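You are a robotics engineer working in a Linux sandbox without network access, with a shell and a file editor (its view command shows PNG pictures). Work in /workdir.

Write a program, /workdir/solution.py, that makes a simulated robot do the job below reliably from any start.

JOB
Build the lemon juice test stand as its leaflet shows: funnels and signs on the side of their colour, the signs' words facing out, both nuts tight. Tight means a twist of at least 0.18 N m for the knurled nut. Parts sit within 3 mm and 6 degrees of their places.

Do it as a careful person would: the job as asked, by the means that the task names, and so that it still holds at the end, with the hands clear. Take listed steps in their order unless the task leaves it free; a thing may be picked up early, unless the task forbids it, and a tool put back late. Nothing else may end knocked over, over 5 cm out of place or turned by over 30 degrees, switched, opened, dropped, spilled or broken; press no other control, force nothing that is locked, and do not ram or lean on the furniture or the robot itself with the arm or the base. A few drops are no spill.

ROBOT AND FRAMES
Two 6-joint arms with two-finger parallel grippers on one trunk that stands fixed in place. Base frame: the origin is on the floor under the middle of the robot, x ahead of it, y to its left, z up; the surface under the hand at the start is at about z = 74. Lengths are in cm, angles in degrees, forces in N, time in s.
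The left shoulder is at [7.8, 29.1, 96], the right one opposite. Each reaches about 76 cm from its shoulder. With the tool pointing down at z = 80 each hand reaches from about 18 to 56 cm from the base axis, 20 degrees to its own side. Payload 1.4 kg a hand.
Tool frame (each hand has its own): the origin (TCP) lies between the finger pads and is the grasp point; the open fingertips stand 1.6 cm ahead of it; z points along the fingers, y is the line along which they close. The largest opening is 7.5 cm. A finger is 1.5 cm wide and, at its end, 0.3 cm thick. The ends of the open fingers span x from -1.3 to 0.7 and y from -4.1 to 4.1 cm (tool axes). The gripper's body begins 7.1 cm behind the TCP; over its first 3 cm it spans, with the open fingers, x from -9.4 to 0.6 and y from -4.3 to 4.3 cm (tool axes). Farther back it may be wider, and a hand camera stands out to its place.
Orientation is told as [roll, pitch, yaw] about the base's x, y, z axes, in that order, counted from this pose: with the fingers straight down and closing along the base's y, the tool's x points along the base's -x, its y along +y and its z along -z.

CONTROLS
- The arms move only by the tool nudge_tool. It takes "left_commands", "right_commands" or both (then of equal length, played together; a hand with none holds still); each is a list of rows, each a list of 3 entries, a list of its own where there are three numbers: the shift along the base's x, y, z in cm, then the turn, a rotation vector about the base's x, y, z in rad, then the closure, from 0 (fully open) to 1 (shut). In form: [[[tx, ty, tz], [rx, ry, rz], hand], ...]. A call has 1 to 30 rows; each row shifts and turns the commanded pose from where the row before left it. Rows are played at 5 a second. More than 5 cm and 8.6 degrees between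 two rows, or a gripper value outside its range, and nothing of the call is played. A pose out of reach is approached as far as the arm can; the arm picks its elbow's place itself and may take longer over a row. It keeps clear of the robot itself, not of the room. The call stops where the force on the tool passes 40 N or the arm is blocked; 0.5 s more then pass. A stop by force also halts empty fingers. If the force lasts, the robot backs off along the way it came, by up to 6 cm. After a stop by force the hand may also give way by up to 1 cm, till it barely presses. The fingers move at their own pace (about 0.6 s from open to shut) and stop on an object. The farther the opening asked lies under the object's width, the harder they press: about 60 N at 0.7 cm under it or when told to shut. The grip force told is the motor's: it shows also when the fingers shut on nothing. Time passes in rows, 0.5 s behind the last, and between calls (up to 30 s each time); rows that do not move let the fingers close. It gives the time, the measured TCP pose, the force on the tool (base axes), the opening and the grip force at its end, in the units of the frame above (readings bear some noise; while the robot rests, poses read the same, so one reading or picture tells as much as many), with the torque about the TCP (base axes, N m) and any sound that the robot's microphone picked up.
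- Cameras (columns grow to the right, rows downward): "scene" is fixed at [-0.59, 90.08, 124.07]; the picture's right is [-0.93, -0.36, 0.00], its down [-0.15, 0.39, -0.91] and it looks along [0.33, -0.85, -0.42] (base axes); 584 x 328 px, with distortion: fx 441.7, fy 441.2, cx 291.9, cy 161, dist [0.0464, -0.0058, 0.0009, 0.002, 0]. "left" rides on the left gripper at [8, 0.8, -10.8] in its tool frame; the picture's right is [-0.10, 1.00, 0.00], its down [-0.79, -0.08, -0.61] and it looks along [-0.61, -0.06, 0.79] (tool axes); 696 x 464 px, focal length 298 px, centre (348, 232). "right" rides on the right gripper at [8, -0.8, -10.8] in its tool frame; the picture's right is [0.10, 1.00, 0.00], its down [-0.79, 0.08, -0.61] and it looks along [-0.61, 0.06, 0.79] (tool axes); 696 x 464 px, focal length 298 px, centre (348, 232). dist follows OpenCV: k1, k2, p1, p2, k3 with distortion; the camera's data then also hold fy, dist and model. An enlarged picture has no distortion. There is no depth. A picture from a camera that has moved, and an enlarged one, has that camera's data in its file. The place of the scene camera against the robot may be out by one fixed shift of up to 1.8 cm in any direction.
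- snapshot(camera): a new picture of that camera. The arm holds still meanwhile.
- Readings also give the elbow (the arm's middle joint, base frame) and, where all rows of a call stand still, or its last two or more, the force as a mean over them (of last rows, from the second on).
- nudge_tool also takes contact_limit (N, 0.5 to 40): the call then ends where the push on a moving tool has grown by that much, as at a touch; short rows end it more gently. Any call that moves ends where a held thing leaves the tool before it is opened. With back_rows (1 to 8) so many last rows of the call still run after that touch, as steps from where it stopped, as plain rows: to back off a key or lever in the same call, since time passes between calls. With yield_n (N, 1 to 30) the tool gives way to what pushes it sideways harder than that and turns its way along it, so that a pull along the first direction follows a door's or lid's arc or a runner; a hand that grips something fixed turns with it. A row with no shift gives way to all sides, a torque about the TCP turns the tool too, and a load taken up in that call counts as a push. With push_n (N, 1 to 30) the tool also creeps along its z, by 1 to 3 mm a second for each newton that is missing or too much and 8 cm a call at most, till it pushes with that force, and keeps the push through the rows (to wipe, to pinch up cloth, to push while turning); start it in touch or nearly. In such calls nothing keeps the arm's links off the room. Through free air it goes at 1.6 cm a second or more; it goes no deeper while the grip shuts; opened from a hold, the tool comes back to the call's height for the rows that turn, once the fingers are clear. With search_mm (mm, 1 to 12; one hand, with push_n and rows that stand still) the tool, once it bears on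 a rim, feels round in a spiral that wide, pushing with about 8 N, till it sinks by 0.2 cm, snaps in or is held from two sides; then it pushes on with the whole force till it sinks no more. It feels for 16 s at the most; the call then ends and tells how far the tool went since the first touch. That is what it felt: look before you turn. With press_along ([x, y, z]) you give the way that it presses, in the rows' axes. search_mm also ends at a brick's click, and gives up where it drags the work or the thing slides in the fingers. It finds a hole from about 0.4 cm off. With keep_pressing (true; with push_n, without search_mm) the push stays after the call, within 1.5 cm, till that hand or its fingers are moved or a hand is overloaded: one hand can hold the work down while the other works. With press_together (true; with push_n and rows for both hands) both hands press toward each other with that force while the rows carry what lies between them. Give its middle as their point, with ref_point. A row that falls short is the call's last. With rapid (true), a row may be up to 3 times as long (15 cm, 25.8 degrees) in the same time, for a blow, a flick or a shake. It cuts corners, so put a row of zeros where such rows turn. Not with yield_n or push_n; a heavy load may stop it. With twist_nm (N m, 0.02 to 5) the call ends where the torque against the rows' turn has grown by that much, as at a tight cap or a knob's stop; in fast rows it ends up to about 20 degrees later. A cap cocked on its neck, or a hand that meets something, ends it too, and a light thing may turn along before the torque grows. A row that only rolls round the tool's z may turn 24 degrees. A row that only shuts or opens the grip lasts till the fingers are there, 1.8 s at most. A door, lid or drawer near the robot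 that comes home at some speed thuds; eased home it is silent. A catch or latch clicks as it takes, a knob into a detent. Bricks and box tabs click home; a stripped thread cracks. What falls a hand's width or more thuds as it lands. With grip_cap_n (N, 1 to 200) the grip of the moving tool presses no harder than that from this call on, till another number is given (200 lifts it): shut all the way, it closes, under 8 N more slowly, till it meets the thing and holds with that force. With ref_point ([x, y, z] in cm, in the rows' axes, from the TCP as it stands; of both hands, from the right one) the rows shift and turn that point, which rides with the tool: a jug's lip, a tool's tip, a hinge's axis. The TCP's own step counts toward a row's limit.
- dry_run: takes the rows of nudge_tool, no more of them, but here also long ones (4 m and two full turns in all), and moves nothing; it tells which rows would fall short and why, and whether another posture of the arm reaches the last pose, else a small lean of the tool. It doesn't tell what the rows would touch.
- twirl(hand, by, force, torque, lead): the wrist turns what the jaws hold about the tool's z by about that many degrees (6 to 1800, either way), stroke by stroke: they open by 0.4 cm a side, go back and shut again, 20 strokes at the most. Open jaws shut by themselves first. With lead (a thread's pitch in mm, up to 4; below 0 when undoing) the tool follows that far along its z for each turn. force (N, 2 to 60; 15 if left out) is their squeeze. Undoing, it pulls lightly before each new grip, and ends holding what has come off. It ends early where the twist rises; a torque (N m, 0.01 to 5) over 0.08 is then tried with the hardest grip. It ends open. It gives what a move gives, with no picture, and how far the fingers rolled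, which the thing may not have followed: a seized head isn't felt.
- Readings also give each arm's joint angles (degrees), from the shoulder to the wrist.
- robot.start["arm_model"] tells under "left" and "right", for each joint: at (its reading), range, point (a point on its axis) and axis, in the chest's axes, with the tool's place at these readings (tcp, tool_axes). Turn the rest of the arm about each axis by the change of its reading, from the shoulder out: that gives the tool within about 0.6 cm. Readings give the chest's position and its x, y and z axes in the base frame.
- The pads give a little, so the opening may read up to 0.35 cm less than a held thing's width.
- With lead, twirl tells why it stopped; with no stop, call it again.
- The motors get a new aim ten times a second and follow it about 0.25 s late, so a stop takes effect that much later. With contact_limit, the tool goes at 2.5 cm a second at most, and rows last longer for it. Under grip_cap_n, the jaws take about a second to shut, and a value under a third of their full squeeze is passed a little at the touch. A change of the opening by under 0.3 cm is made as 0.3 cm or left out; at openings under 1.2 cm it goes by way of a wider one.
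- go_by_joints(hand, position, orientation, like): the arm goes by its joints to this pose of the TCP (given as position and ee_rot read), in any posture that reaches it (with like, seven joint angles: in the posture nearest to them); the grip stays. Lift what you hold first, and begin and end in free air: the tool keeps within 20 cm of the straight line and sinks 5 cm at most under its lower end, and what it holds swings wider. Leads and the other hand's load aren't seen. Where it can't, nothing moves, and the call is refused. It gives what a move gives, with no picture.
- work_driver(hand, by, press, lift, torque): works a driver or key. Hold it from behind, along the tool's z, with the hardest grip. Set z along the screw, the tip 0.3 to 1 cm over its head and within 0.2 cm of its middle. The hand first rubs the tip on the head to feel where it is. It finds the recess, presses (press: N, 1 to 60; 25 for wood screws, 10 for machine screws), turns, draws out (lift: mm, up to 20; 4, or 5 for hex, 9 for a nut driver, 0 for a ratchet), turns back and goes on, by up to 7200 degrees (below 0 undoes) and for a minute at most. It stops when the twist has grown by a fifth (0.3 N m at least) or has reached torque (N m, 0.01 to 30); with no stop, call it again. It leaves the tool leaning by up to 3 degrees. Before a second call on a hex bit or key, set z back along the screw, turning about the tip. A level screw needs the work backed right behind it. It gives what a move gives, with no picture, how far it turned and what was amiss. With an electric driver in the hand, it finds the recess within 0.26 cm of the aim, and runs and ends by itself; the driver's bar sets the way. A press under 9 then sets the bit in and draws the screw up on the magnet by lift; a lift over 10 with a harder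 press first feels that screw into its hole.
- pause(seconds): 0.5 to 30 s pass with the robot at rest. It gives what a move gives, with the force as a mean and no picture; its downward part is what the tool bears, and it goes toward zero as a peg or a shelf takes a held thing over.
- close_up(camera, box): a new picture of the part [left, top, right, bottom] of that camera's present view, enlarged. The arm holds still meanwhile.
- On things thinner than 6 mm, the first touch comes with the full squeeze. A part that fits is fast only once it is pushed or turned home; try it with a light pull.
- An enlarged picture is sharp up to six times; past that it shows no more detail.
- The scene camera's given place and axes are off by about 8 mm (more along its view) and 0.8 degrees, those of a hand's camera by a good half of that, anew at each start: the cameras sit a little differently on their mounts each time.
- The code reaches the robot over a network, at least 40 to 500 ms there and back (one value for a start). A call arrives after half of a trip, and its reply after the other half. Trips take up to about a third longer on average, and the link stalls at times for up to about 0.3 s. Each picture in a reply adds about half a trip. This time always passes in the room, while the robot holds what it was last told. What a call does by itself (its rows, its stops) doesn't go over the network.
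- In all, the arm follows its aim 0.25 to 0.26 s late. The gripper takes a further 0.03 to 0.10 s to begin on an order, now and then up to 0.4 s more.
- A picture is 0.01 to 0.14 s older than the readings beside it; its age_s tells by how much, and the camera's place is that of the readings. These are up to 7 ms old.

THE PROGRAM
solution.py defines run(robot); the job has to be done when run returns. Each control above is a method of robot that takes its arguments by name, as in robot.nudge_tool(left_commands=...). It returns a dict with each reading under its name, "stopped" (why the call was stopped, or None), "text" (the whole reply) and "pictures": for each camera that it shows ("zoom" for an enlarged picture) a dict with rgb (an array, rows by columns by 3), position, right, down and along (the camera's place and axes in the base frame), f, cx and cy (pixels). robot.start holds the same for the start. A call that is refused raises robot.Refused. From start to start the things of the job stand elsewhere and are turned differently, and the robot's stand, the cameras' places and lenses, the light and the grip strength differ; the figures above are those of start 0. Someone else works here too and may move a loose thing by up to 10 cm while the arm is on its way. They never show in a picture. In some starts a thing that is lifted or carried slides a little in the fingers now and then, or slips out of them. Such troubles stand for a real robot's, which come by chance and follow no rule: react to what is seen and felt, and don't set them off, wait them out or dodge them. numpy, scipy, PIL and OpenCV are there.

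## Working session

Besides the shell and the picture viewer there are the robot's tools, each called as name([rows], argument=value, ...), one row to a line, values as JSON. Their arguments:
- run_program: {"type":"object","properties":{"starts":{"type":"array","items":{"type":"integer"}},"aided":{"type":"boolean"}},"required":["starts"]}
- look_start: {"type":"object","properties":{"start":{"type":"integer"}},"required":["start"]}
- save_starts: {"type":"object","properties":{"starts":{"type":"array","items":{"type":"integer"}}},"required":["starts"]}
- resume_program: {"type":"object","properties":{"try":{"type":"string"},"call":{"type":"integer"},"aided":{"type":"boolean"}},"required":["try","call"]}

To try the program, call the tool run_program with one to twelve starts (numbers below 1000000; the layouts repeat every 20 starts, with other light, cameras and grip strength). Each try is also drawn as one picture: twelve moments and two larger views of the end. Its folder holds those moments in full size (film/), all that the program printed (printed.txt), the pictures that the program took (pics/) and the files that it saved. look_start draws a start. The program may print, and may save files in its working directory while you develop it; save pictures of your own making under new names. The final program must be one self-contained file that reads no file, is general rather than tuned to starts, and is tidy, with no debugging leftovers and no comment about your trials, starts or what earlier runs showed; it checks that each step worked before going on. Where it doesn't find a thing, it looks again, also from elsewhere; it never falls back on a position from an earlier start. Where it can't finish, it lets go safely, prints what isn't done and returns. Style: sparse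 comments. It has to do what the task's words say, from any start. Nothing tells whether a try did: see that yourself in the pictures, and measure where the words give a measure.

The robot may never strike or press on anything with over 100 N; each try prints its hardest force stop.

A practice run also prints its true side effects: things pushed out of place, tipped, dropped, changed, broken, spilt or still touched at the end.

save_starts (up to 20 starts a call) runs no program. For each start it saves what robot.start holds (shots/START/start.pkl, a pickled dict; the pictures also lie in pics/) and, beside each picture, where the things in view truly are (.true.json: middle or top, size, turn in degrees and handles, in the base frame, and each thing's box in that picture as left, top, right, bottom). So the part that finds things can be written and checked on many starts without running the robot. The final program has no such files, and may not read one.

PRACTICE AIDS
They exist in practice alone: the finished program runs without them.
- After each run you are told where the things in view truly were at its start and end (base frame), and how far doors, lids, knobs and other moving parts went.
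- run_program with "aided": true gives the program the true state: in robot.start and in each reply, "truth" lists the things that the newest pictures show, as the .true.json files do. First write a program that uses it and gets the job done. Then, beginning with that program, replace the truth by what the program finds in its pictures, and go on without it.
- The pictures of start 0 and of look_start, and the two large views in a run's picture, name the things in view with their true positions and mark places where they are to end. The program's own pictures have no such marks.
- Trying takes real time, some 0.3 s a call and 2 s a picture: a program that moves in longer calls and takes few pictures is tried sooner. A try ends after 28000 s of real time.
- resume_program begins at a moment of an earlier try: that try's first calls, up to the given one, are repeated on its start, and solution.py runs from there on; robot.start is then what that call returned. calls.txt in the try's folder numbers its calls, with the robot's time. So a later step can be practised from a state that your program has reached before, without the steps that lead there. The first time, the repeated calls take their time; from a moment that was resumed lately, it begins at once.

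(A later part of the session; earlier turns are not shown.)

```bash
cd /workdir && cat src/j_hands.py
```

```text
# ---------------------------------------------------------------- taking and placing

GRIP_FORCE = dict(sign=25, glass=14, post=30, bridge=30, nut=25, funnel=30, sieve=25, cone=20)
# How far a part is inside what takes it.
DEPTH = dict(sign=1.0, glass=0.7, post=1.6, bridge=2.2, nut=0.4, funnel=2.4, sieve=1.0, cone=2.8)
# How far off a part's heading may be thought, where it shows little.
DOUBT = dict(sieve=25, cone=9)
# For each try at a seat: how far to aim beyond it, as the camera looks, and how far to swing the part's ends.
ASIDE = ((0.05, 0), (0.03, 0), (0.15, 0), (0.03, 0), (-0.09, 0), (0.03, 0.1), (0.03, -0.1), (0.25, 0), (-0.19, 0))


def in_the_way(room, *parts):
    held = [s for arm in room.arms if arm.load and arm.load[0] not in parts for s in arm.load[0].solids(arm.tool @ arm.load[1])]
    return room.solids(parts) + held


def fit_resting(room, part, views, sideways=0.3, turning=1.5, guess=None, vertical=0.12):
    shape, guess = part.shape, part.shape.levelled(part.pose if guess is None else guess)
    angles = np.array([0.4, 0.4, turning])
    if lean_of(guess) > 1:
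        levers = [norm(np.delete(apply(inv(shape.middle), shape.corners), axis, 1)).max() for axis in (X, Y, Z)]
        angles = np.maximum(np.minimum(np.degrees(sideways / np.array(levers)), 10), [0, 0, turning])
    spread = spread_in(guess @ shape.middle, guess, np.r_[0, 0, 0, angles * [1, 1, shape.period > 0]])
    spread[:3, :3] = np.diag([sideways, sideways, vertical])
    fit = Fit(shape, guess, spread, views, in_the_way(room, part))
    say('    see', part.name, round(fit.match, 2), round(fit.weakest, 2), fit.count, step_to(guess, fit.pose)) #dev
    return fit


def fit_held(room, arm, views, looseness=1.0):
    """Updates how the part lies in the hand, trying also whether it has slid."""
    part, held = arm.load
    tool, others = arm.tool, in_the_way(room, part)

    def fit_within(*sigmas):
        return Fit(part.shape, tool @ held, spread_in(tool, tool @ held, np.array(sigmas)), views, others)

    fit = fit_within(*looseness * np.array([0.12, 0.04, 0.12, 0.8, 1.5, 0.8]))
    for sigmas in ((0.5, 0.08, 0.6, 1.5, 4.5, 1.5), (0.7, 0.12, 0.9, 3, 14, 3)):
        slid = fit_within(*sigmas)
        if slid.worth > fit.worth + 0.12 * fit.good:
            fit = slid
            fit.slid = True #dev
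        if fit.good:
            arm.load = part, inv(tool) @ fit.pose
            break
    say('    held', part.name, round(fit.match, 2), round(fit.weakest, 2), fit.count, step_to(held, inv(tool) @ fit.pose), 'SLID' * hasattr(fit, 'slid')) #dev
    return fit


def look_at_held(room, arm, looseness=1.0):
    return fit_held(room, arm, [room.look(arm, corners_of(arm.load[0], arm.tool @ arm.load[1]))], looseness)


def close_on(arm, part, grasp, pose):
    held = inv(arm.tool) @ pose
    arm.grip(0, GRIP_FORCE[part.kind])
    say('    width', arm.width) #dev
    if not max(grasp.width - 0.6, 0.4 * grasp.width) < arm.width < grasp.width + 0.4:
        arm.grip(grasp.opening)
        arm.line(arm.tool @ shift(z=-BACK_OFF))
        raise Trouble(f"the fingers missed the {part.name}")
    arm.load, arm.grasp = (part, shift(y=-(held @ grasp.pose)[1, 3]) @ held), grasp


def look_round(room, part, place, closely=False):
    """Pictures of a place from three sides, keeping clear of all that may lie about it."""
    arm = min(room.arms, key=lambda arm: (bool(arm.load), -arm.side * place[Y]))
    column = drum((13, 0), (13, max(corners_of(part)[:, 2].max() - TABLE, 5)))
    views, fixtures = [], room.fixtures
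    room.fixtures = fixtures + [(column, standing(*part.pose[:2, 3]))]
    try:
        room.park(arm.mate)
        q = room.viewpoints(arm, place, (24, 50) if closely else (32, 58), 4000, partner=True)
        eyes = (arm.tool_at(q) @ arm.mount)[:, :3, 3]
        sight = place - eyes
        slope = np.degrees(np.arcsin(-sight[:, 2] / norm(sight)))
        cost = np.abs(slope - 60) + norm(sight) + 60 * ~Eye(shift(*place)).sees(eyes, room.solids([part]))
        for bearing in np.array([-45, 0, 45]) * arm.side:
            turned_off = np.abs(np.degrees(np.arctan2(sight[:, 1], sight[:, 0])) - bearing)
            for k in np.argsort(cost + turned_off)[:3]:
                with contextlib.suppress(Trouble):
                    room.travel(arm, q[k])
                    size = norm(part.shape.body - part.shape.middle[:3, 3]).max() + 2.5
                    views.append(room.look(arm, place + size * np.vstack([np.eye(3), -np.eye(3)]) if closely else None))
                    break
            cost = cost + 40 * (norm(eyes - eyes[k]) < 8) if len(q) else cost
    finally:
        room.fixtures = fixtures
    return views


def likeliest(room, part, views, guesses):
    """The best score, for colour, edges and firm rest, that the part gets at a guess or anywhere else, and the pose."""
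    shape, votes = part.shape, colour_votes(room, part, views)

    def rated(guess, least_colour=-1.0):
        fit = fit_resting(room, part, views, 0.4, DOUBT.get(part.kind, 2), guess, 0.3)
        colour, skin = max(votes(apply(fit.pose, shape.body)).mean(), least_colour), apply(fit.pose, shape.skin)
        low = skin[:, 2].min() - TABLE
        afloat = max(-low, min(low, *(solid.gap(T, skin, 3).min() for solid, T in room.solids([part]))))
        score = 0.5 * colour + fit.worth * min(1, fit.count / 60) - 0.3 * np.clip(afloat - 0.35, 0, 1)
        say('      like', round(colour, 2), round(afloat, 2), round(score, 2), (fit.pose @ shape.middle)[:3, 3], round(lean_of(fit.pose))) #dev
        return score, shape.levelled(fit.pose)

    anyhow = tumbled(votes, shape, room.table, 8)
    lying = [laid_down(shape, T) for T in anyhow if corners_of(part, T)[:, 2].min() < TABLE + 1.5]
    found = [rated(T, 0.3) for T in guesses] + [rated(T) for T in tumbled(votes, shape, room.table, 3, True) + anyhow + lying]
    score, pose = max(found, key=lambda option: option[0])
    found += [rated(T) for T in (pose, overturned(shape, pose), laid_down(shape, pose), laid_down(shape, overturned(shape, pose)))]
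    return max(found, key=lambda option: option[0] + 0.05 * (lean_of(option[1]) < 1))


def find_again(room, part, *guesses):
    """Seeks a part, however it may lie: round its last place, then all over the table. Gives the wide views of it."""
    front, _, right, left = room.table
    last, guesses = np.r_[(part.pose @ part.shape.middle)[:2, 3], TABLE + 3], [part.pose, *guesses]
    elsewhere, found = grid((front + 12, front + 40), np.linspace(right + 20, left - 20, 3), [TABLE + 3]), []
    for place in [last, *sorted(elsewhere, key=lambda place: norm(place - last))]:
        views = look_round(room, part, place)
        score, pose = likeliest(room, part, views, guesses) if views else (0, None)
        if score > 0.6:
            close = look_round(room, part, (pose @ part.shape.middle)[:3, 3], closely=True) or views
            score, pose = likeliest(room, part, close, [pose])
            found.append((score, pose, views, close))
            say('    found again', part.name, round(score, 2), (pose @ part.shape.middle)[:3, 3], round(lean_of(pose))); truth(part.kind) #dev
            if score > 0.87:
                break
    score, pose, views, close = max(found, key=lambda option: option[0], default=(0, None, None, None))
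    if score < 0.75:
        raise Lost(f"the {part.name} is not to be found")
    if norm(step_to(part.pose, pose)) > 10 or lean_of(pose) > 6:
        part.keyed = part.kind not in ("sign", "cone")
    if part.kind == "sign" and not part.keyed:
        pose, part.keyed = read_sign(max(close, key=lambda view: abs(apply(inv(pose), view.eye)[Y])), pose)
    part.pose = part.shape.levelled(overturned(part.shape, pose) if part.kind == "bridge" and lean_of(pose) > 90 else pose)
    return views


def pick(room, arm, part, grasp):
    """Takes the part and lifts it, unless a closer look calls for another plan."""
    room.park(arm.mate)
    arm.opening = grasp.opening
    room.travel(arm, arm.joints(part.pose @ grasp.pose @ shift(z=-BACK_OFF)))
    view = room.look(arm, np.vstack([corners_of(part, shift(d, d) @ part.pose) for d in (-0.7, 0.7)]))
    fit = fit_resting(room, part, [view], 0.4, 3 if part.keyed and part.kind == "cone" else DOUBT.get(part.kind, 3))
    if not fit.good:
        raise Astray(f"the {part.name} is not where it was")
    pose = fit.pose
    if part.kind == "sign" and abs(apply(inv(pose), view.eye)[Y]) > 5:
        pose, read = read_sign(view, pose)
        part.keyed |= read
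    change = step_to(part.pose, pose)
    part.pose = part.shape.levelled(pose)
    if norm(change[3:]) > (6 if lean_of(part.pose) < 1 else 15) or norm(change[:3]) > 1.2:
        return
    tool = part.pose @ grasp.pose
    arm.follow(np.vstack([arm.straight(A, B) for A, B in ((arm.tool, tool @ shift(z=-3)), (tool @ shift(z=-3), tool))]), 1.0)
    say('    came', step_to(arm.tool, tool)) #dev
    arm.settle(tool)
    if np.ptp(corners_of(part)[:, 2]) < 0.9:
        arm.sink(arm.tool[2, 3] - tool[2, 3] + 0.4, np.eye(4))
        say('    touched', step_to(arm.tool, tool)) #dev
    close_on(arm, part, grasp, part.pose)
    look_at_held(room, arm)
    arm.line(shift(z=lift_for(part)) @ arm.tool)
    look_at_held(room, arm, 0.6)


def hand_over(room, part, taker, grasp, pose):
    giver = taker.mate
    room.park(taker)
    room.travel(giver, giver.joints(pose @ inv(giver.load[1])))
    look_at_held(room, giver, 0.7)
    pose, taker.opening = giver.tool @ giver.load[1], grasp.opening
    room.travel(taker, taker.joints(pose @ grasp.pose @ shift(z=-STAND_OFF)))
    try:
        for back, doubt in ((3.5, 0.5), (1.5, 0.15), (0, 0.1)):
            view = room.look(taker, np.vstack([corners_of(part, shift(d, d, d) @ pose) for d in (-doubt, doubt)]))
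            view.hands = hand_solids(taker.tool, taker.width) + hand_solids(pose @ inv(giver.load[1]), giver.width)
            fit = Fit(part.shape, pose, doubt * np.array([1, 1, 1, 4, 4, 4]), [view])
            say('    offered', round(fit.match, 2), round(fit.weakest, 2), fit.count, step_to(pose, fit.pose)) #dev
            if fit.match < 0.47 and back > 1:
                raise Trouble(f"the {part.name} can't be made out in the other hand")
            pose = fit.pose if fit.match > 0.47 else pose
            taker.line(pose @ grasp.pose @ shift(z=-back), 0.8)
            say('    came', step_to(taker.tool, pose @ grasp.pose @ shift(z=-back))) #dev
        close_on(taker, part, grasp, pose)
    except Trouble:
        taker.line(pose @ grasp.pose @ shift(z=-STAND_OFF))
        raise
    giver.load = None
    giver.grip(giver.grasp.opening)
    giver.line(giver.tool @ shift(z=-STAND_OFF))
    look_at_held(room, taker, 1.5)


def show_to_mate(room, arm):
    """Shows the other hand what the part's outline leaves open: a cone's square socket, or a sign's words."""
    (part, held), viewer = arm.load, arm.mate
    found = meeting(room, part, arm, Grasp(inv(held), arm.grasp.opening, arm.grasp.width), PEEKS[part.kind])
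    if not found:
        raise Trouble(f"the {part.name} can't be brought into view")
    pose, peek = found
    part.setbacks += [(arm, pose @ inv(held)), (viewer, pose @ peek.pose)]
    room.park(viewer)
    room.travel(arm, arm.joints(pose @ inv(held)))
    look_at_held(room, arm, 0.7)
    pose = arm.tool @ arm.load[1]
    room.travel(viewer, viewer.joints(pose @ peek.pose))
    view = room.look(viewer, np.vstack([corners_of(part, shift(d, d, d) @ pose) for d in (-1, 1)]))
    pose = Fit(part.shape, pose, [0.6, 0.6, 0.6, 2, 2, 2], [view]).pose
    if part.kind == "sign":
        proper, part.keyed = read_sign(view, pose)
    else:
        options = pose @ turn(Z, [0, 30, 60])
        matches = [Fit(SHAPES["socket"], T, [0.04] * 3 + [1.5] * 3, [view], search=False).match for T in options]
        say('    socket', np.array(matches)) #dev
        proper, part.keyed = options[np.argmax(matches)], max(matches) > sorted(matches)[1] + 0.2
    arm.load = part, arm.load[1] @ inv(pose) @ proper


def let_go(room, arm, goal):
    part, held = arm.load
    arm.relax()
    part.pose, arm.load = upright(arm.tool @ held), None
    arm.grip(arm.grasp.opening)
    arm.line(arm.tool @ shift(z=-BACK_OFF))
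    settled = shift(z=goal[2, 3] - part.pose[2, 3]) @ part.pose
    view = room.look(arm, np.vstack([corners_of(part), corners_of(part, settled)]))
    fit = max((fit_resting(room, part, [view], guess=T) for T in (settled, part.pose)), key=lambda fit: fit.worth)
    if not fit.good:
        raise Astray(f"the {part.name} has not stayed where it was put")
    part.pose = fit.pose


def fit_support(room, support, views, shape=None, apart=(), looseness=1.0):
    guess = upright(support.pose) if looseness >= 1 else support.pose
    fit = Fit(shape or support.shape, guess, np.array([0.25, 0.25, 0.2, 0.6, 0.6, 0.7]) * looseness, views,
              in_the_way(room, support, *apart))
    say('    base', support.name, round(fit.match, 2), round(fit.weakest, 2), fit.count, step_to(support.pose, fit.pose)) #dev
    if fit.good:
        support.pose = fit.pose
    return fit


def aim(room, arm, seat, yaw, looseness=0.3):
    """Looks at the held part and its seat together; gives the pose that the part is to have."""
    part, held = arm.load
    if part.kind == "bridge":
        posts = [seat.below("post", s) for s in (-1, 1)]
        views = [room.look(arm)] + [room.look(arm, apply(post.pose, ring(3, POST_TOP))) for post in posts]
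        fit_held(room, arm, views, looseness)
        fit = fit_support(room, seat.support, views, SHAPES["frame"], posts, max(looseness, 0.4))
    else:
        views = [room.look(arm)] if seat.support.kind in ("slab", "bridge") else []
        views.append(room.look(arm, np.vstack([corners_of(part, arm.tool @ held), corners_of(part, seat.pose())])))
        fit_held(room, arm, views[-1:], looseness)
        fit = fit_support(room, seat.support, views, looseness=max(looseness, 0.4))
    if looseness > 1 and not fit.good:
        raise Amiss(f"the {seat.support.name} can't be made out")
    return seat.pose() @ turn(Z, yaw)


def insert(room, arm, seat, goal):
    """Lowers the held part into its seat; after a miss it aims anew, and later a little aside."""
    part = arm.load[0]
    depth, yaw = DEPTH[part.kind], yaw_of(inv(seat.pose()) @ goal)
    radius, entered = part.shape.radius if part.shape.period else 0.1, min(0.4, depth / 2)

    def tool_for(height):
        return shift(z=height) @ goal @ inv(arm.load[1])

    def height():
        return (arm.tool @ arm.load[1])[2, 3] - goal[2, 3]

    def askew():
        return step_to(arm.tool @ arm.load[1], goal)[5] * bool(part.shape.period)

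    def press_home():
        arm.line(moved(arm.tool @ arm.load[1], [0, 0, -height() - 0.2, 0, 0, askew()]) @ inv(arm.load[1]), 0.6, free=False)
        say('    down', step_to(goal, arm.tool @ arm.load[1])) #dev
        if height() > 0.15:
            arm.wiggle(3, arm.load[1])

    room.park(arm.mate)
    room.travel(arm, arm.joints(tool_for(depth + 1.4)))
    beyond = 0.0
    for attempt, (ahead, twist) in enumerate(ASIDE):
        if attempt % 3 == 0:
            arm.line(tool_for(depth + 1.4), 0.6, free=False)
            goal = aim(room, arm, seat, yaw, 1.5)
        arm.line(tool_for(depth + 0.35), 0.8, free=not attempt)
        say('    came', step_to(goal, arm.tool @ arm.load[1])) #dev
        arm.trim(shift(z=depth) @ goal, arm.load[1], 0.07, 3, radius)
        goal = aim(room, arm, seat, yaw)
        sight = goal[:3, 3] + [0, 0, depth] - (arm.tool @ arm.mount)[:3, 3]
        sight /= norm(sight[:2])
        target = moved(goal, [*(ahead + beyond) * sight[:2], depth - 0.05, 0, 0, np.degrees(twist / max(radius, 2))])
        arm.trim(target, arm.load[1], radius=radius)
        if height() > depth + 0.6:
            arm.sink(height() - depth - 0.25, arm.load[1])
            arm.trim(target, arm.load[1], tries=4, radius=radius)
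        arm.sink(height() - depth + 0.6, arm.load[1])
        say('    probe', depth, step_to(goal, arm.tool @ arm.load[1])) #dev
        if height() > depth - entered:
            arm.wiggle(2.5, arm.load[1])
            say('    wiggle', step_to(goal, arm.tool @ arm.load[1])) #dev
        if height() < depth - entered:
            press_home()
        goal = aim(room, arm, seat, yaw)
        say('    seen', step_to(goal, arm.tool @ arm.load[1]), round(beyond, 2)) #dev
        truth(part.kind) #dev
        if height() < (0.8 if part.kind == "post" else min(0.3, depth / 2.5)):
            if part.kind in ("funnel", "sieve") and abs(askew()) > 2:
                press_home()
            return
        # A part that stands on the rim has a known height, which tells how far along the line of sight it is.
        if abs(height() - depth) < 0.25:
            beyond = float(np.clip(0.8 * (height() - depth) / min(sight[Z], -0.3), -0.25, 0.35))
        arm.line(shift(z=depth + 0.8 - height()) @ arm.tool, 0.5, free=False)
    raise Amiss(f"the {part.name} does not go in")


def set_down(room, arm, pose):
    room.park(arm.mate)
    room.travel(arm, arm.joints(shift(z=2.5) @ pose @ inv(arm.load[1])))
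    look_at_held(room, arm, 0.7)
    arm.line(shift(z=0.3) @ pose @ inv(arm.load[1]), 0.7)
    arm.line(shift(z=-0.3) @ pose @ inv(arm.load[1]), 0.5, free=False)
    say('    set', step_to(pose, arm.tool @ arm.load[1])) #dev
    let_go(room, arm, pose)


# ---------------------------------------------------------------- the nuts

PITCH, THREAD, NUT_OPENING, TIGHTENING = 0.1, 0.6, 5.4, 0.35


def widest_sweep(room, nut):
    """The arm, the hold and the headings with which a nut can be turned farthest at a stroke."""
    headings, options = np.arange(-140, 141, 10.0), []
    for arm, tilt, bend in itertools.product(room.arms, range(0, 50, 7), (41, 48, 55)):
        hold = pinch(0, 0, 0.55, 1.0, 0, tilt)
        able = np.ones(len(headings), bool)
        for height in (3.0, -THREAD):
            q = arm.joints(standing(*nut.pose[:2, 3], nut.pose[2, 3] + height, headings) @ hold)
            able &= leeway(q) > 4
        able &= q[:, 2] > bend + 5
        able[able] = room.clearance(arm, q[able], NUT_OPENING, without=[nut]) > 1 if able.any() else False
        labels, count = ndimage.label(able)
        for run in (headings[labels == k + 1] for k in range(count)):
            span = min(np.ptp(run), 180)
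            options.append((span - 1.5 * tilt + 3 * bend, arm, hold, run.mean() + span / 2, span))
    options = [option for option in options if option[4] >= 30]
    if not options:
        raise NoWay("the nut is out of reach")
    return max(options, key=lambda option: option[0])[1:]


def swing(arm, nut, hold, start, end, speed, press=0.0, **options):
    """Swings the hand round the nut's axis; gives the heading reached and the reply."""
    headings = np.linspace(start, end, int(abs(end - start) / 4) + 2)
    heights = nut.pose[2, 3] + np.minimum(headings - start, 0) * PITCH / 360
    path = arm.timed(arm.joints(standing(*nut.pose[:2, 3], heights, headings) @ hold)[1:], speed)
    push = np.array([arm.bracing(np.array([0, 0, -press]), np.eye(4), q) for q in path])
    reply = arm.send(arm.with_lead(path) + push, **options)
    return end + wrap(yaw_of(arm.tool @ inv(hold)) - end), reply


def screw_on(room, seat):
    """Runs a nut down its stud stroke by stroke, then tightens it."""
    nut = seat.part
    arm, hold, start, span = widest_sweep(room, nut)

    def gap():
        views = [room.look(arm), room.look(arm, corners_of(nut))]
        fit_support(room, seat.support, views)
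        fit = fit_resting(room, nut, views[1:])
        if not fit.good or norm(step_to(seat.pose(), fit.pose)[:2]) > 0.7:
            raise Trouble("the nut is not on its stud")
        nut.pose = upright(fit.pose)
        truth('nut') #dev
        return step_to(seat.pose(), nut.pose)[Z] + THREAD

    def come():
        arm.opening = NUT_OPENING
        room.travel(arm, arm.joints(standing(*nut.pose[:3, 3] + [0, 0, 3], start) @ hold))
        gap()
        arm.line(standing(*nut.pose[:3, 3], start) @ hold)

    def grip(force):
        for _ in range(3):
            tool = standing(*nut.pose[:3, 3], start) @ hold
            say('   off', step_to(arm.tool, tool), arm.q[2].round()) #dev
            if norm(step_to(arm.tool, tool)[:3]) > 0.3:
                arm.settle(tool)
            arm.grip(0, force)
            if abs(arm.width - 2.4) < 0.3:
                return
            say('   MISSED', arm.width) #dev
            arm.grip(NUT_OPENING)
            arm.line(shift(z=3) @ arm.tool)
            come()
        raise Trouble("the fingers miss the nut")

    def stroke(left):
        """Turns the nut and swings back; tells if it met a stop."""
        force, speed = (28, 3) if left < 0.15 else (15, 5)
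        grip(force)
        heading, reply = swing(arm, nut, hold, start, start - span, speed, 1.5 * (left > THREAD - 0.15), twist_nm=0.2)
        if not reply["stopped"]:
            idling.append(reply[arm.name + "_torque"][Z])
        say('   stroke', round(start - heading), arm.width, reply[arm.name + '_torque']) #dev
        arm.relax()
        arm.grip(NUT_OPENING)
        nut.pose = shift(z=(heading - start) * PITCH / 360) @ nut.pose
        swing(arm, nut, hold, heading, start, 5)
        return bool(reply["stopped"])

    def tighten():
        """Turns in short steps till the wrist reads enough more than it did while the nut ran free."""
        grip(60)
        heading, torque = start, 0
        while torque < TIGHTENING and heading > start - span + 6:
            _, reply = swing(arm, nut, hold, heading, heading - 6, 1.5)
            heading -= 6
            torque = reply[arm.name + "_torque"][Z] - np.median(idling)
            say('   tighten', start - heading, round(torque, 2), arm.width); truth('nut') #dev
        arm.relax()
        arm.grip(NUT_OPENING)
        return torque >= TIGHTENING

    idling = [0.1]
    room.park(arm.mate)
    come()
    for count in range(int(360 * 10 / span)):
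        if count % 3 == 0:
            left = gap()
            say('   gap', left) #dev
        if stroke(left - count % 3 * span * PITCH / 360) and gap() < 0.15:
            if tighten():
                arm.line(shift(z=3) @ arm.tool)
                return
            swing(arm, nut, hold, yaw_of(arm.tool @ inv(hold)), start, 5)
    raise Trouble("the nut does not get tight")
```

```bash
cd /workdir && cat src/k_job.py src/i_survey.py
```

```text
# ---------------------------------------------------------------- the job

class Seat:
    """A place in the stand: on top of its supports, at an offset in the first one's frame."""

    def __init__(self, room, kind, side):
        self.room, self.kind, self.side = room, kind, side
        self.colour = ("red" if side > 0 else "blue") if kind in ("sign", "funnel") else kind
        self.name = kind + {1: " on the red side", 0: "", -1: " on the blue side"}[side]
        self.part, self.done = None, False

    def below(self, kind, side=None):
        return next(s.part for s in self.room.seats if s.kind == kind and side in (None, s.side))

    def above(self):
        """The filled seat that is stacked on this one."""
        kind = dict(funnel="sieve", sieve="cone").get(self.kind)
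        return next((s for s in self.room.seats if (s.kind, s.side) == (kind, self.side) and s.part), None)

    @property
    def support(self):
        if self.kind in ("nut", "funnel"):
            return self.below("bridge")
        if self.kind in ("sieve", "cone"):
            return self.below("funnel" if self.kind == "sieve" else "sieve", self.side)
        return self.room.parts[0]

    def pose(self):
        slab, T, s = self.room.parts[0].pose, self.support.pose, self.side
        if self.kind in ("nut", "funnel"):
            T = T @ turn(Z, 180 * (abs(yaw_of(inv(slab) @ T)) > 90))
        x, y, rim = dict(
            sign=(SLOT_X, SLOT_Y, SLAB_TOP), glass=(RING_X, ROW_Y, SLAB_TOP), post=(SOCKET_X, ROW_Y, SLAB_TOP),
            bridge=(0, ROW_Y, SLAB_TOP - DEPTH["post"] + POST_TOP), nut=(SOCKET_X, 0, POST_TOP - POST_WOOD),
            funnel=(RING_X, 0, BRIDGE_TOP), sieve=(0, 0, FUNNEL_TOP), cone=(0, 0, 3.2))[self.kind]
        T = T @ shift(s * x, y, rim - DEPTH[self.kind])
        return standing(*T[:3, 3], yaw_of(slab)) if self.kind == "sieve" else T

    def askew(self, part):
        return abs(wrap(yaw_of(inv(self.pose()) @ part.pose), part.shape.period)) if part.shape.period else 0

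    def takes(self, part):
        miss, low = inv(self.pose()) @ part.pose, -0.45 - THREAD * (self.kind == "nut")
        return part.keyed and norm(miss[:2, 3]) < 0.7 and low < miss[2, 3] < 0.45 and self.askew(part) < 4.5 and lean_of(miss) < 6


def make_seats(room):
    return [Seat(room, kind, side) for kind in ("sign", "glass", "post", "bridge", "nut", "funnel", "sieve", "cone")
            for side in ((0,) if kind == "bridge" else (1, -1))]


def next_seat(room):
    return next((seat for seat in room.seats if not seat.done), None)


def see_turn(room, seat, views):
    """Notes how far a funnel, a sieve or a cone has turned in its seat, if the views agree; a cone takes its sieve along."""
    part = seat.part
    fits = [fit_resting(room, part, [view], 0.3, DOUBT.get(part.kind, 8), vertical=0.25) for view in views]
    turns = [wrap(yaw_of(inv(part.pose) @ fit.pose), 30 if part.kind == "cone" else part.shape.period) for fit in fits if fit.good]
    say('    TURN', part.name, np.array(turns), round(seat.askew(part), 1)) #dev
    if len(turns) > 1 and np.ptp(turns) < 4:
        for turning in (part, seat.support) if part.kind == "cone" else (part,):
            turning.pose = turning.pose @ turn(Z, np.median(turns))


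def check_stand(room, views):
    """Follows the slab if it has moved, seeks each part that the views should show but don't, and reopens spoilt seats."""
    slab, strays = room.parts[0], []
    sightings = [fit.pose for fit in map(slab_in, views) if fit]
    if sightings and all(norm(step_to(slab.pose, T) * [1, 1, 0, 0, 0, 0.25]) > 1 for T in sightings):
        move = standing(*sightings[0][:2, 3], slab.pose[2, 3], yaw_of(sightings[0])) @ inv(slab.pose)
        for part in [p for p in room.parts if p.done or p is slab]:
            part.pose = move @ part.pose
    stacked = [seat for seat in room.seats if seat.part and seat.kind in ("funnel", "sieve", "cone")]
    for seat in stacked:
        if seat.kind != "sieve" or not seat.above():
            see_turn(room, seat, views)
    for part in [p for p in room.parts[1:] if views and p.kind != "rack" and not room.holder(p)]:
        others = in_the_way(room, part)
        view, = best_views(views, part.shape, part.pose, others, 1)
        if share_seen(view, part.shape, part.pose, others) > 0.6 and norm(part.pose[:3, 3] - view.eye) < 55:
            fit = fit_resting(room, part, [view], 0.4, DOUBT.get(part.kind, 2), vertical=0.25)
            say('    CHECK', part.name, part.done, round(fit.match, 2), round(fit.weakest, 2), fit.count, round(norm(part.pose[:3, 3] - view.eye))) #dev
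            if fit.match < 0.2:
                with contextlib.suppress(Lost):
                    find_again(room, part)
                    strays.append(part)
    for seat in room.seats[::-1]:
        if seat.part and (not seat.takes(seat.part) if seat.part in strays else seat in stacked and seat.askew(seat.part) > 5):
            reopen(room, seat)


def reopen(room, seat):
    """Gives up a seat, after taking off what is stacked on its part."""
    say('    REOPEN', seat.name, step_to(seat.pose(), seat.part.pose)) #dev
    above = seat.above()
    if above:
        rider = above.part
        reopen(room, above)
        rider.keyed = rider.kind != "cone"
        put_aside(room, rider)
    if seat.part:
        seat.part.done, seat.part, seat.done = False, None, False


def recover(room, arm, part, guesses):
    """Draws the hand back from where a part has gone astray, and finds it and all that it has moved."""
    with contextlib.suppress(Trouble):
        arm.line(arm.tool @ shift(z=-BACK_OFF))
    check_stand(room, find_again(room, part, *guesses))


def step_on(room, part, goals, seat=None):
    """Takes the next step toward one of the goals, in a seat or on the table; tells if the part is there."""
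    empty_hands(room, part)
    steps = Planner(room, part, goals).steps()
    (how, arm, grasp, pose), origin = steps[0], part.pose
    say(room.robot.t, len(room.robot.log), part.name, [(h, a.name, round(180 - lean_of(g.pose)), T[:2, 3]) for h, a, g, T in steps]) #dev
    try:
        if how == "pick":
            pick(room, arm, part, grasp)
        elif seat and not part.keyed:
            show_to_mate(room, room.holder(part))
            return False
        elif how == "air":
            hand_over(room, part, arm, grasp, pose)
        elif how == "table" or not seat:
            set_down(room, arm, pose)
        else:
            insert(room, arm, seat, pose)
            let_go(room, arm, pose)
            say('    result', step_to(seat.pose(), part.pose), seat.takes(part)); truth(part.kind) #dev
            return seat.takes(part)
        return how == "seat"
    except Trouble as trouble:
        say('    TROUBLE', trouble) #dev
        part.setbacks.append((arm, pose @ grasp.pose))
        with contextlib.suppress(Trouble):
            if isinstance(trouble, Astray):
                recover(room, arm, part, [origin, pose])
                return bool(seat) and seat.takes(part)
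            if isinstance(trouble, Amiss):
                part.keyed = part.keyed and part.kind != "cone"
                check_stand(room, look_round(room, seat.support, seat.pose()[:3, 3], closely=seat.kind in ("sieve", "cone")))
        return False


def put_aside(room, part, places=None):
    places = free_poses(room, part) if places is None else places
    if not (places and any(step_on(room, part, places) for _ in range(10))):
        raise NoWay(f"there is no place for the {part.name}")


def empty_hands(room, but=None):
    for arm in room.arms:
        if arm.load and arm.load[0] is not but and not room.holder(but):
            put_aside(room, arm.load[0])


def make_way(room, part, goals):
    """Moves aside the nearest loose part that keeps the hands from this one; tells if there was one."""
    parts = room.parts
    loose = [p for p in parts if p is not part and not p.done and p.kind not in ("slab", "rack", "sign")]
    loose.sort(key=lambda p: norm(p.pose[:2, 3] - part.pose[:2, 3]))
    for count, other in enumerate(loose[:4]):
        with contextlib.suppress(NoWay):
            try:
                room.parts = [p for p in parts if p not in loose[:count + 1]]
                Planner(room, part, goals).steps()
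            finally:
                room.parts = parts
            put_aside(room, other, free_poses(room, other, keep_out=[(drum((20, 0), (20, 9)), upright(part.pose))]))
            return True
    return False


def look_ahead(room):
    """Moves aside, while there is room for it, each part that the growing stand would keep the hands from."""
    future = copy.copy(room)
    future.parts, future.seats = [p for p in room.parts if p.kind in ("slab", "rack")], make_seats(future)
    for seat in future.seats:
        for part in room.parts:
            if part.kind == seat.kind not in ("sign", "post") and seat.side < 1 and not within_grasp(future, part, [part.pose]):
                say('AHEAD', part.name, part.pose[:2, 3]) #dev
                with contextlib.suppress(NoWay):
                    put_aside(room, part, within_grasp(future, part, free_poses(room, part)[::1 if part.kind == "bridge" else 5]))
        seat.part = Part(seat.kind, seat.pose())
        future.parts.append(seat.part)


def find_missing(room):
    listed = collections.Counter((part.kind, part.colour) for part in room.parts)
    for kind, colour in (collections.Counter((seat.kind, seat.colour) for seat in room.seats) - listed).elements():
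        part = Part(kind, standing(45, 0), None if colour == kind else colour)
        find_again(room, part)
        room.parts.append(part)


def fill(room, seat):
    """Puts a part in the seat, unless an earlier seat turns out to be empty."""
    free = [p for p in room.parts if (p.kind, p.colour) == (seat.kind, seat.colour) and not p.done]
    part = min(free, key=lambda p: (not room.holder(p), norm(p.pose[:2, 3] - seat.pose()[:2, 3])))
    for _ in range(24):
        goals = turned(seat.pose(), 30 if part.kind == "cone" and not part.keyed else part.shape.period)
        try:
            if step_on(room, part, goals, seat):
                part.done, seat.part = True, part
        except NoWay:
            if not make_way(room, part, goals):
                if part.margin < 0.5:
                    raise
                part.margin = 0.4
        if seat.part or seat is not next_seat(room):
            return
    raise Trouble(f"the {part.name} could not be put in its place")


def fasten(room, seat):
    empty_hands(room)
    try:
        screw_on(room, seat)
        seat.done = True
    except Trouble as trouble:
        say('    TROUBLE', trouble) #dev
        for arm in room.arms:
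            arm.grip(NUT_OPENING)
        with contextlib.suppress(Trouble):
            find_again(room, seat.part)
        if not seat.takes(seat.part):
            reopen(room, seat)


def build(room):
    """Fills the seats in their order and looks the stand over, till nothing is left to do."""
    for _ in range(len(room.seats) + 14):
        seat = next_seat(room)
        if not seat:
            bridge = room.seats[0].below("bridge")
            with contextlib.suppress(Trouble):
                check_stand(room, look_round(room, bridge, bridge.pose[:3, 3]))
            if not next_seat(room):
                return
            continue
        if not seat.part:
            fill(room, seat)
        if seat.part and seat.kind == "nut":
            fasten(room, seat)
        else:
            seat.done = bool(seat.part)
        checkpoint(room, f'{seat.kind}{seat.side}') #dev


def withdraw(room):
    """Sets down whatever is still held and draws both hands back."""
        empty_hands(room)
    for arm in room.arms + room.arms[:1]:
            room.park(arm)


def run(robot):
    room = Room(robot)
    room.seats = make_seats(room)
    try:
        survey(room)
        find_missing(room)
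        checkpoint(room, 'survey') #dev
        look_ahead(room)
        build(room)
    except Exception as trouble:
        say(traceback.format_exc()) #dev
        print(f"Stopped: {trouble}.")
    withdraw(room)
    left = [seat.name for seat in room.seats if not seat.done]
    print("Not done: " + ", ".join(left) if left else "The stand is built.")
# ---------------------------------------------------------------- the first look round

LOOSE = (("funnel", "red", 1), ("funnel", "blue", 1), ("cone", None, 2), ("sieve", None, 2), ("nut", None, 2), ("glass", None, 2))


def look_from(room, x, y, z, tilt):
    """Both hands go to a place high over the table, mirrored, and take a picture."""
    paths = {}
    for arm in room.arms:
        postures = arm.joints(shift(x, np.arange(y, 0, -2) * arm.side, z) @ pointing(0, tilt))
        centres, radii = room.balls(arm, postures, FULL_OPENING)
        gaps = np.min([wall.distance(centres) - radii for wall, _ in room.walls], (0, 2))
        paths[arm] = arm.with_lead(arm.timed([postures[np.argmax(gaps > TRAVEL_GAP)]], 3))
    send(paths)
    return [room.look(arm) for arm in room.arms]


def calibrate_on_slab(room):
    views, sightings = [], []

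    def add(view):
        views.append(view)
        fit = slab_in(view)
        if fit:
            sightings.append((view, view.inverse @ fit.pose))

    for count, place in enumerate(((25, 27, 107, 0), (33, 25, 109, 25), (30, 18, 108, 12), (36, 20, 104, 20))):
        if count < 2 or len(sightings) < 2:
            for view in look_from(room, *place):
                add(view)
    if not sightings:
        raise Trouble("the slab is nowhere to be seen")
    slab = calibrate(room.arms, sightings, {})
    room.fixtures.append((block((slab[0, 3] + 4, 120), (-70, 70), (60, 108)), np.eye(4)))
    for arm in room.arms:
        room.park(arm.mate)
        for q in telling_postures(room, arm, slab, 7):
            room.travel(arm, q)
            add(room.look(arm))
    room.park(room.arms[1])
    own = {arm: [view for view in views if view.arm is arm] for arm in room.arms}
    slab = calibrate(room.arms, sightings, {arm: fingers_in(own[arm]) for arm in room.arms})
    say('calibrated', len(sightings), slab[:2, 3], yaw_of(slab), [a.errors for a in room.arms]) #dev
    for view in views:
        tool = view.arm.tool_at(view.posture)
        view.set_pose(tool @ view.arm.camera_mount())
        view.hands = hand_solids(tool, FULL_OPENING)
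    for arm in room.arms:
        arm.wood = wood_of(own[arm])
    return slab, views


def take_stock(room, slab, views):
    """Lists the parts that the views show; gives the leaflet's stand, and tells if no part is missing."""
    front, back, right, left = room.table
    area, top = (front + 0.5, min(back, front + 58), right + 1, left - 1), (front + 1, back - 1, right + 1, left - 1)
    room.parts = [Part("slab", slab)]
    leaflet = [(Solid(SHAPES["leaflet"].solids[0].corners * 1.04), find_leaflet(views, slab) @ shift(-0.5, 0, -0.3))]
    bridge = find_bridge(views, area, room.solids() + leaflet)
    if bridge is not None:
        room.parts.append(Part("bridge", bridge))
    for kind, colour, count in LOOSE:
        if kind == "sieve":
            rack = find_rack(views, area, room.solids() + leaflet)
            if rack is not None:
                room.parts += [Part("rack", rack)] + [Part(k, rack @ T, c) for k, c, T in rack_seats()]
        poses = find_loose(views, Part(kind, None, colour), area, top, room.solids() + leaflet, count)
        room.parts += [Part(kind, pose, colour) for pose in poses]
    return leaflet, len(room.parts) == 17


def survey(room):
    slab, views = calibrate_on_slab(room)
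    rounds = (((-24, 18, 100, 0), (-24, 40, 100, 0), (-14, 38, 102, 14)), ((-30, 30, 102, -10), (-12, 20, 104, 25), (-10, 42, 104, 35)))
    room.walls = walls(*np.clip(find_table(views)[2:], (-60, 43), (-43, 60)))
    for places in rounds:
        for ahead, y, z, tilt in places:
            views += look_from(room, np.clip(slab[0, 3] + ahead, 25, 42), y, z, tilt)
        room.table = find_table(views)
        room.walls = walls(*room.table[2:])
        fixtures, complete = take_stock(room, slab, views)
        if complete:
            break
    room.fixtures = fixtures
    say('stock', np.array(room.table), [(p.name, p.pose[:2, 3], round(float(yaw_of(p.pose)))) for p in room.parts]) #dev
```

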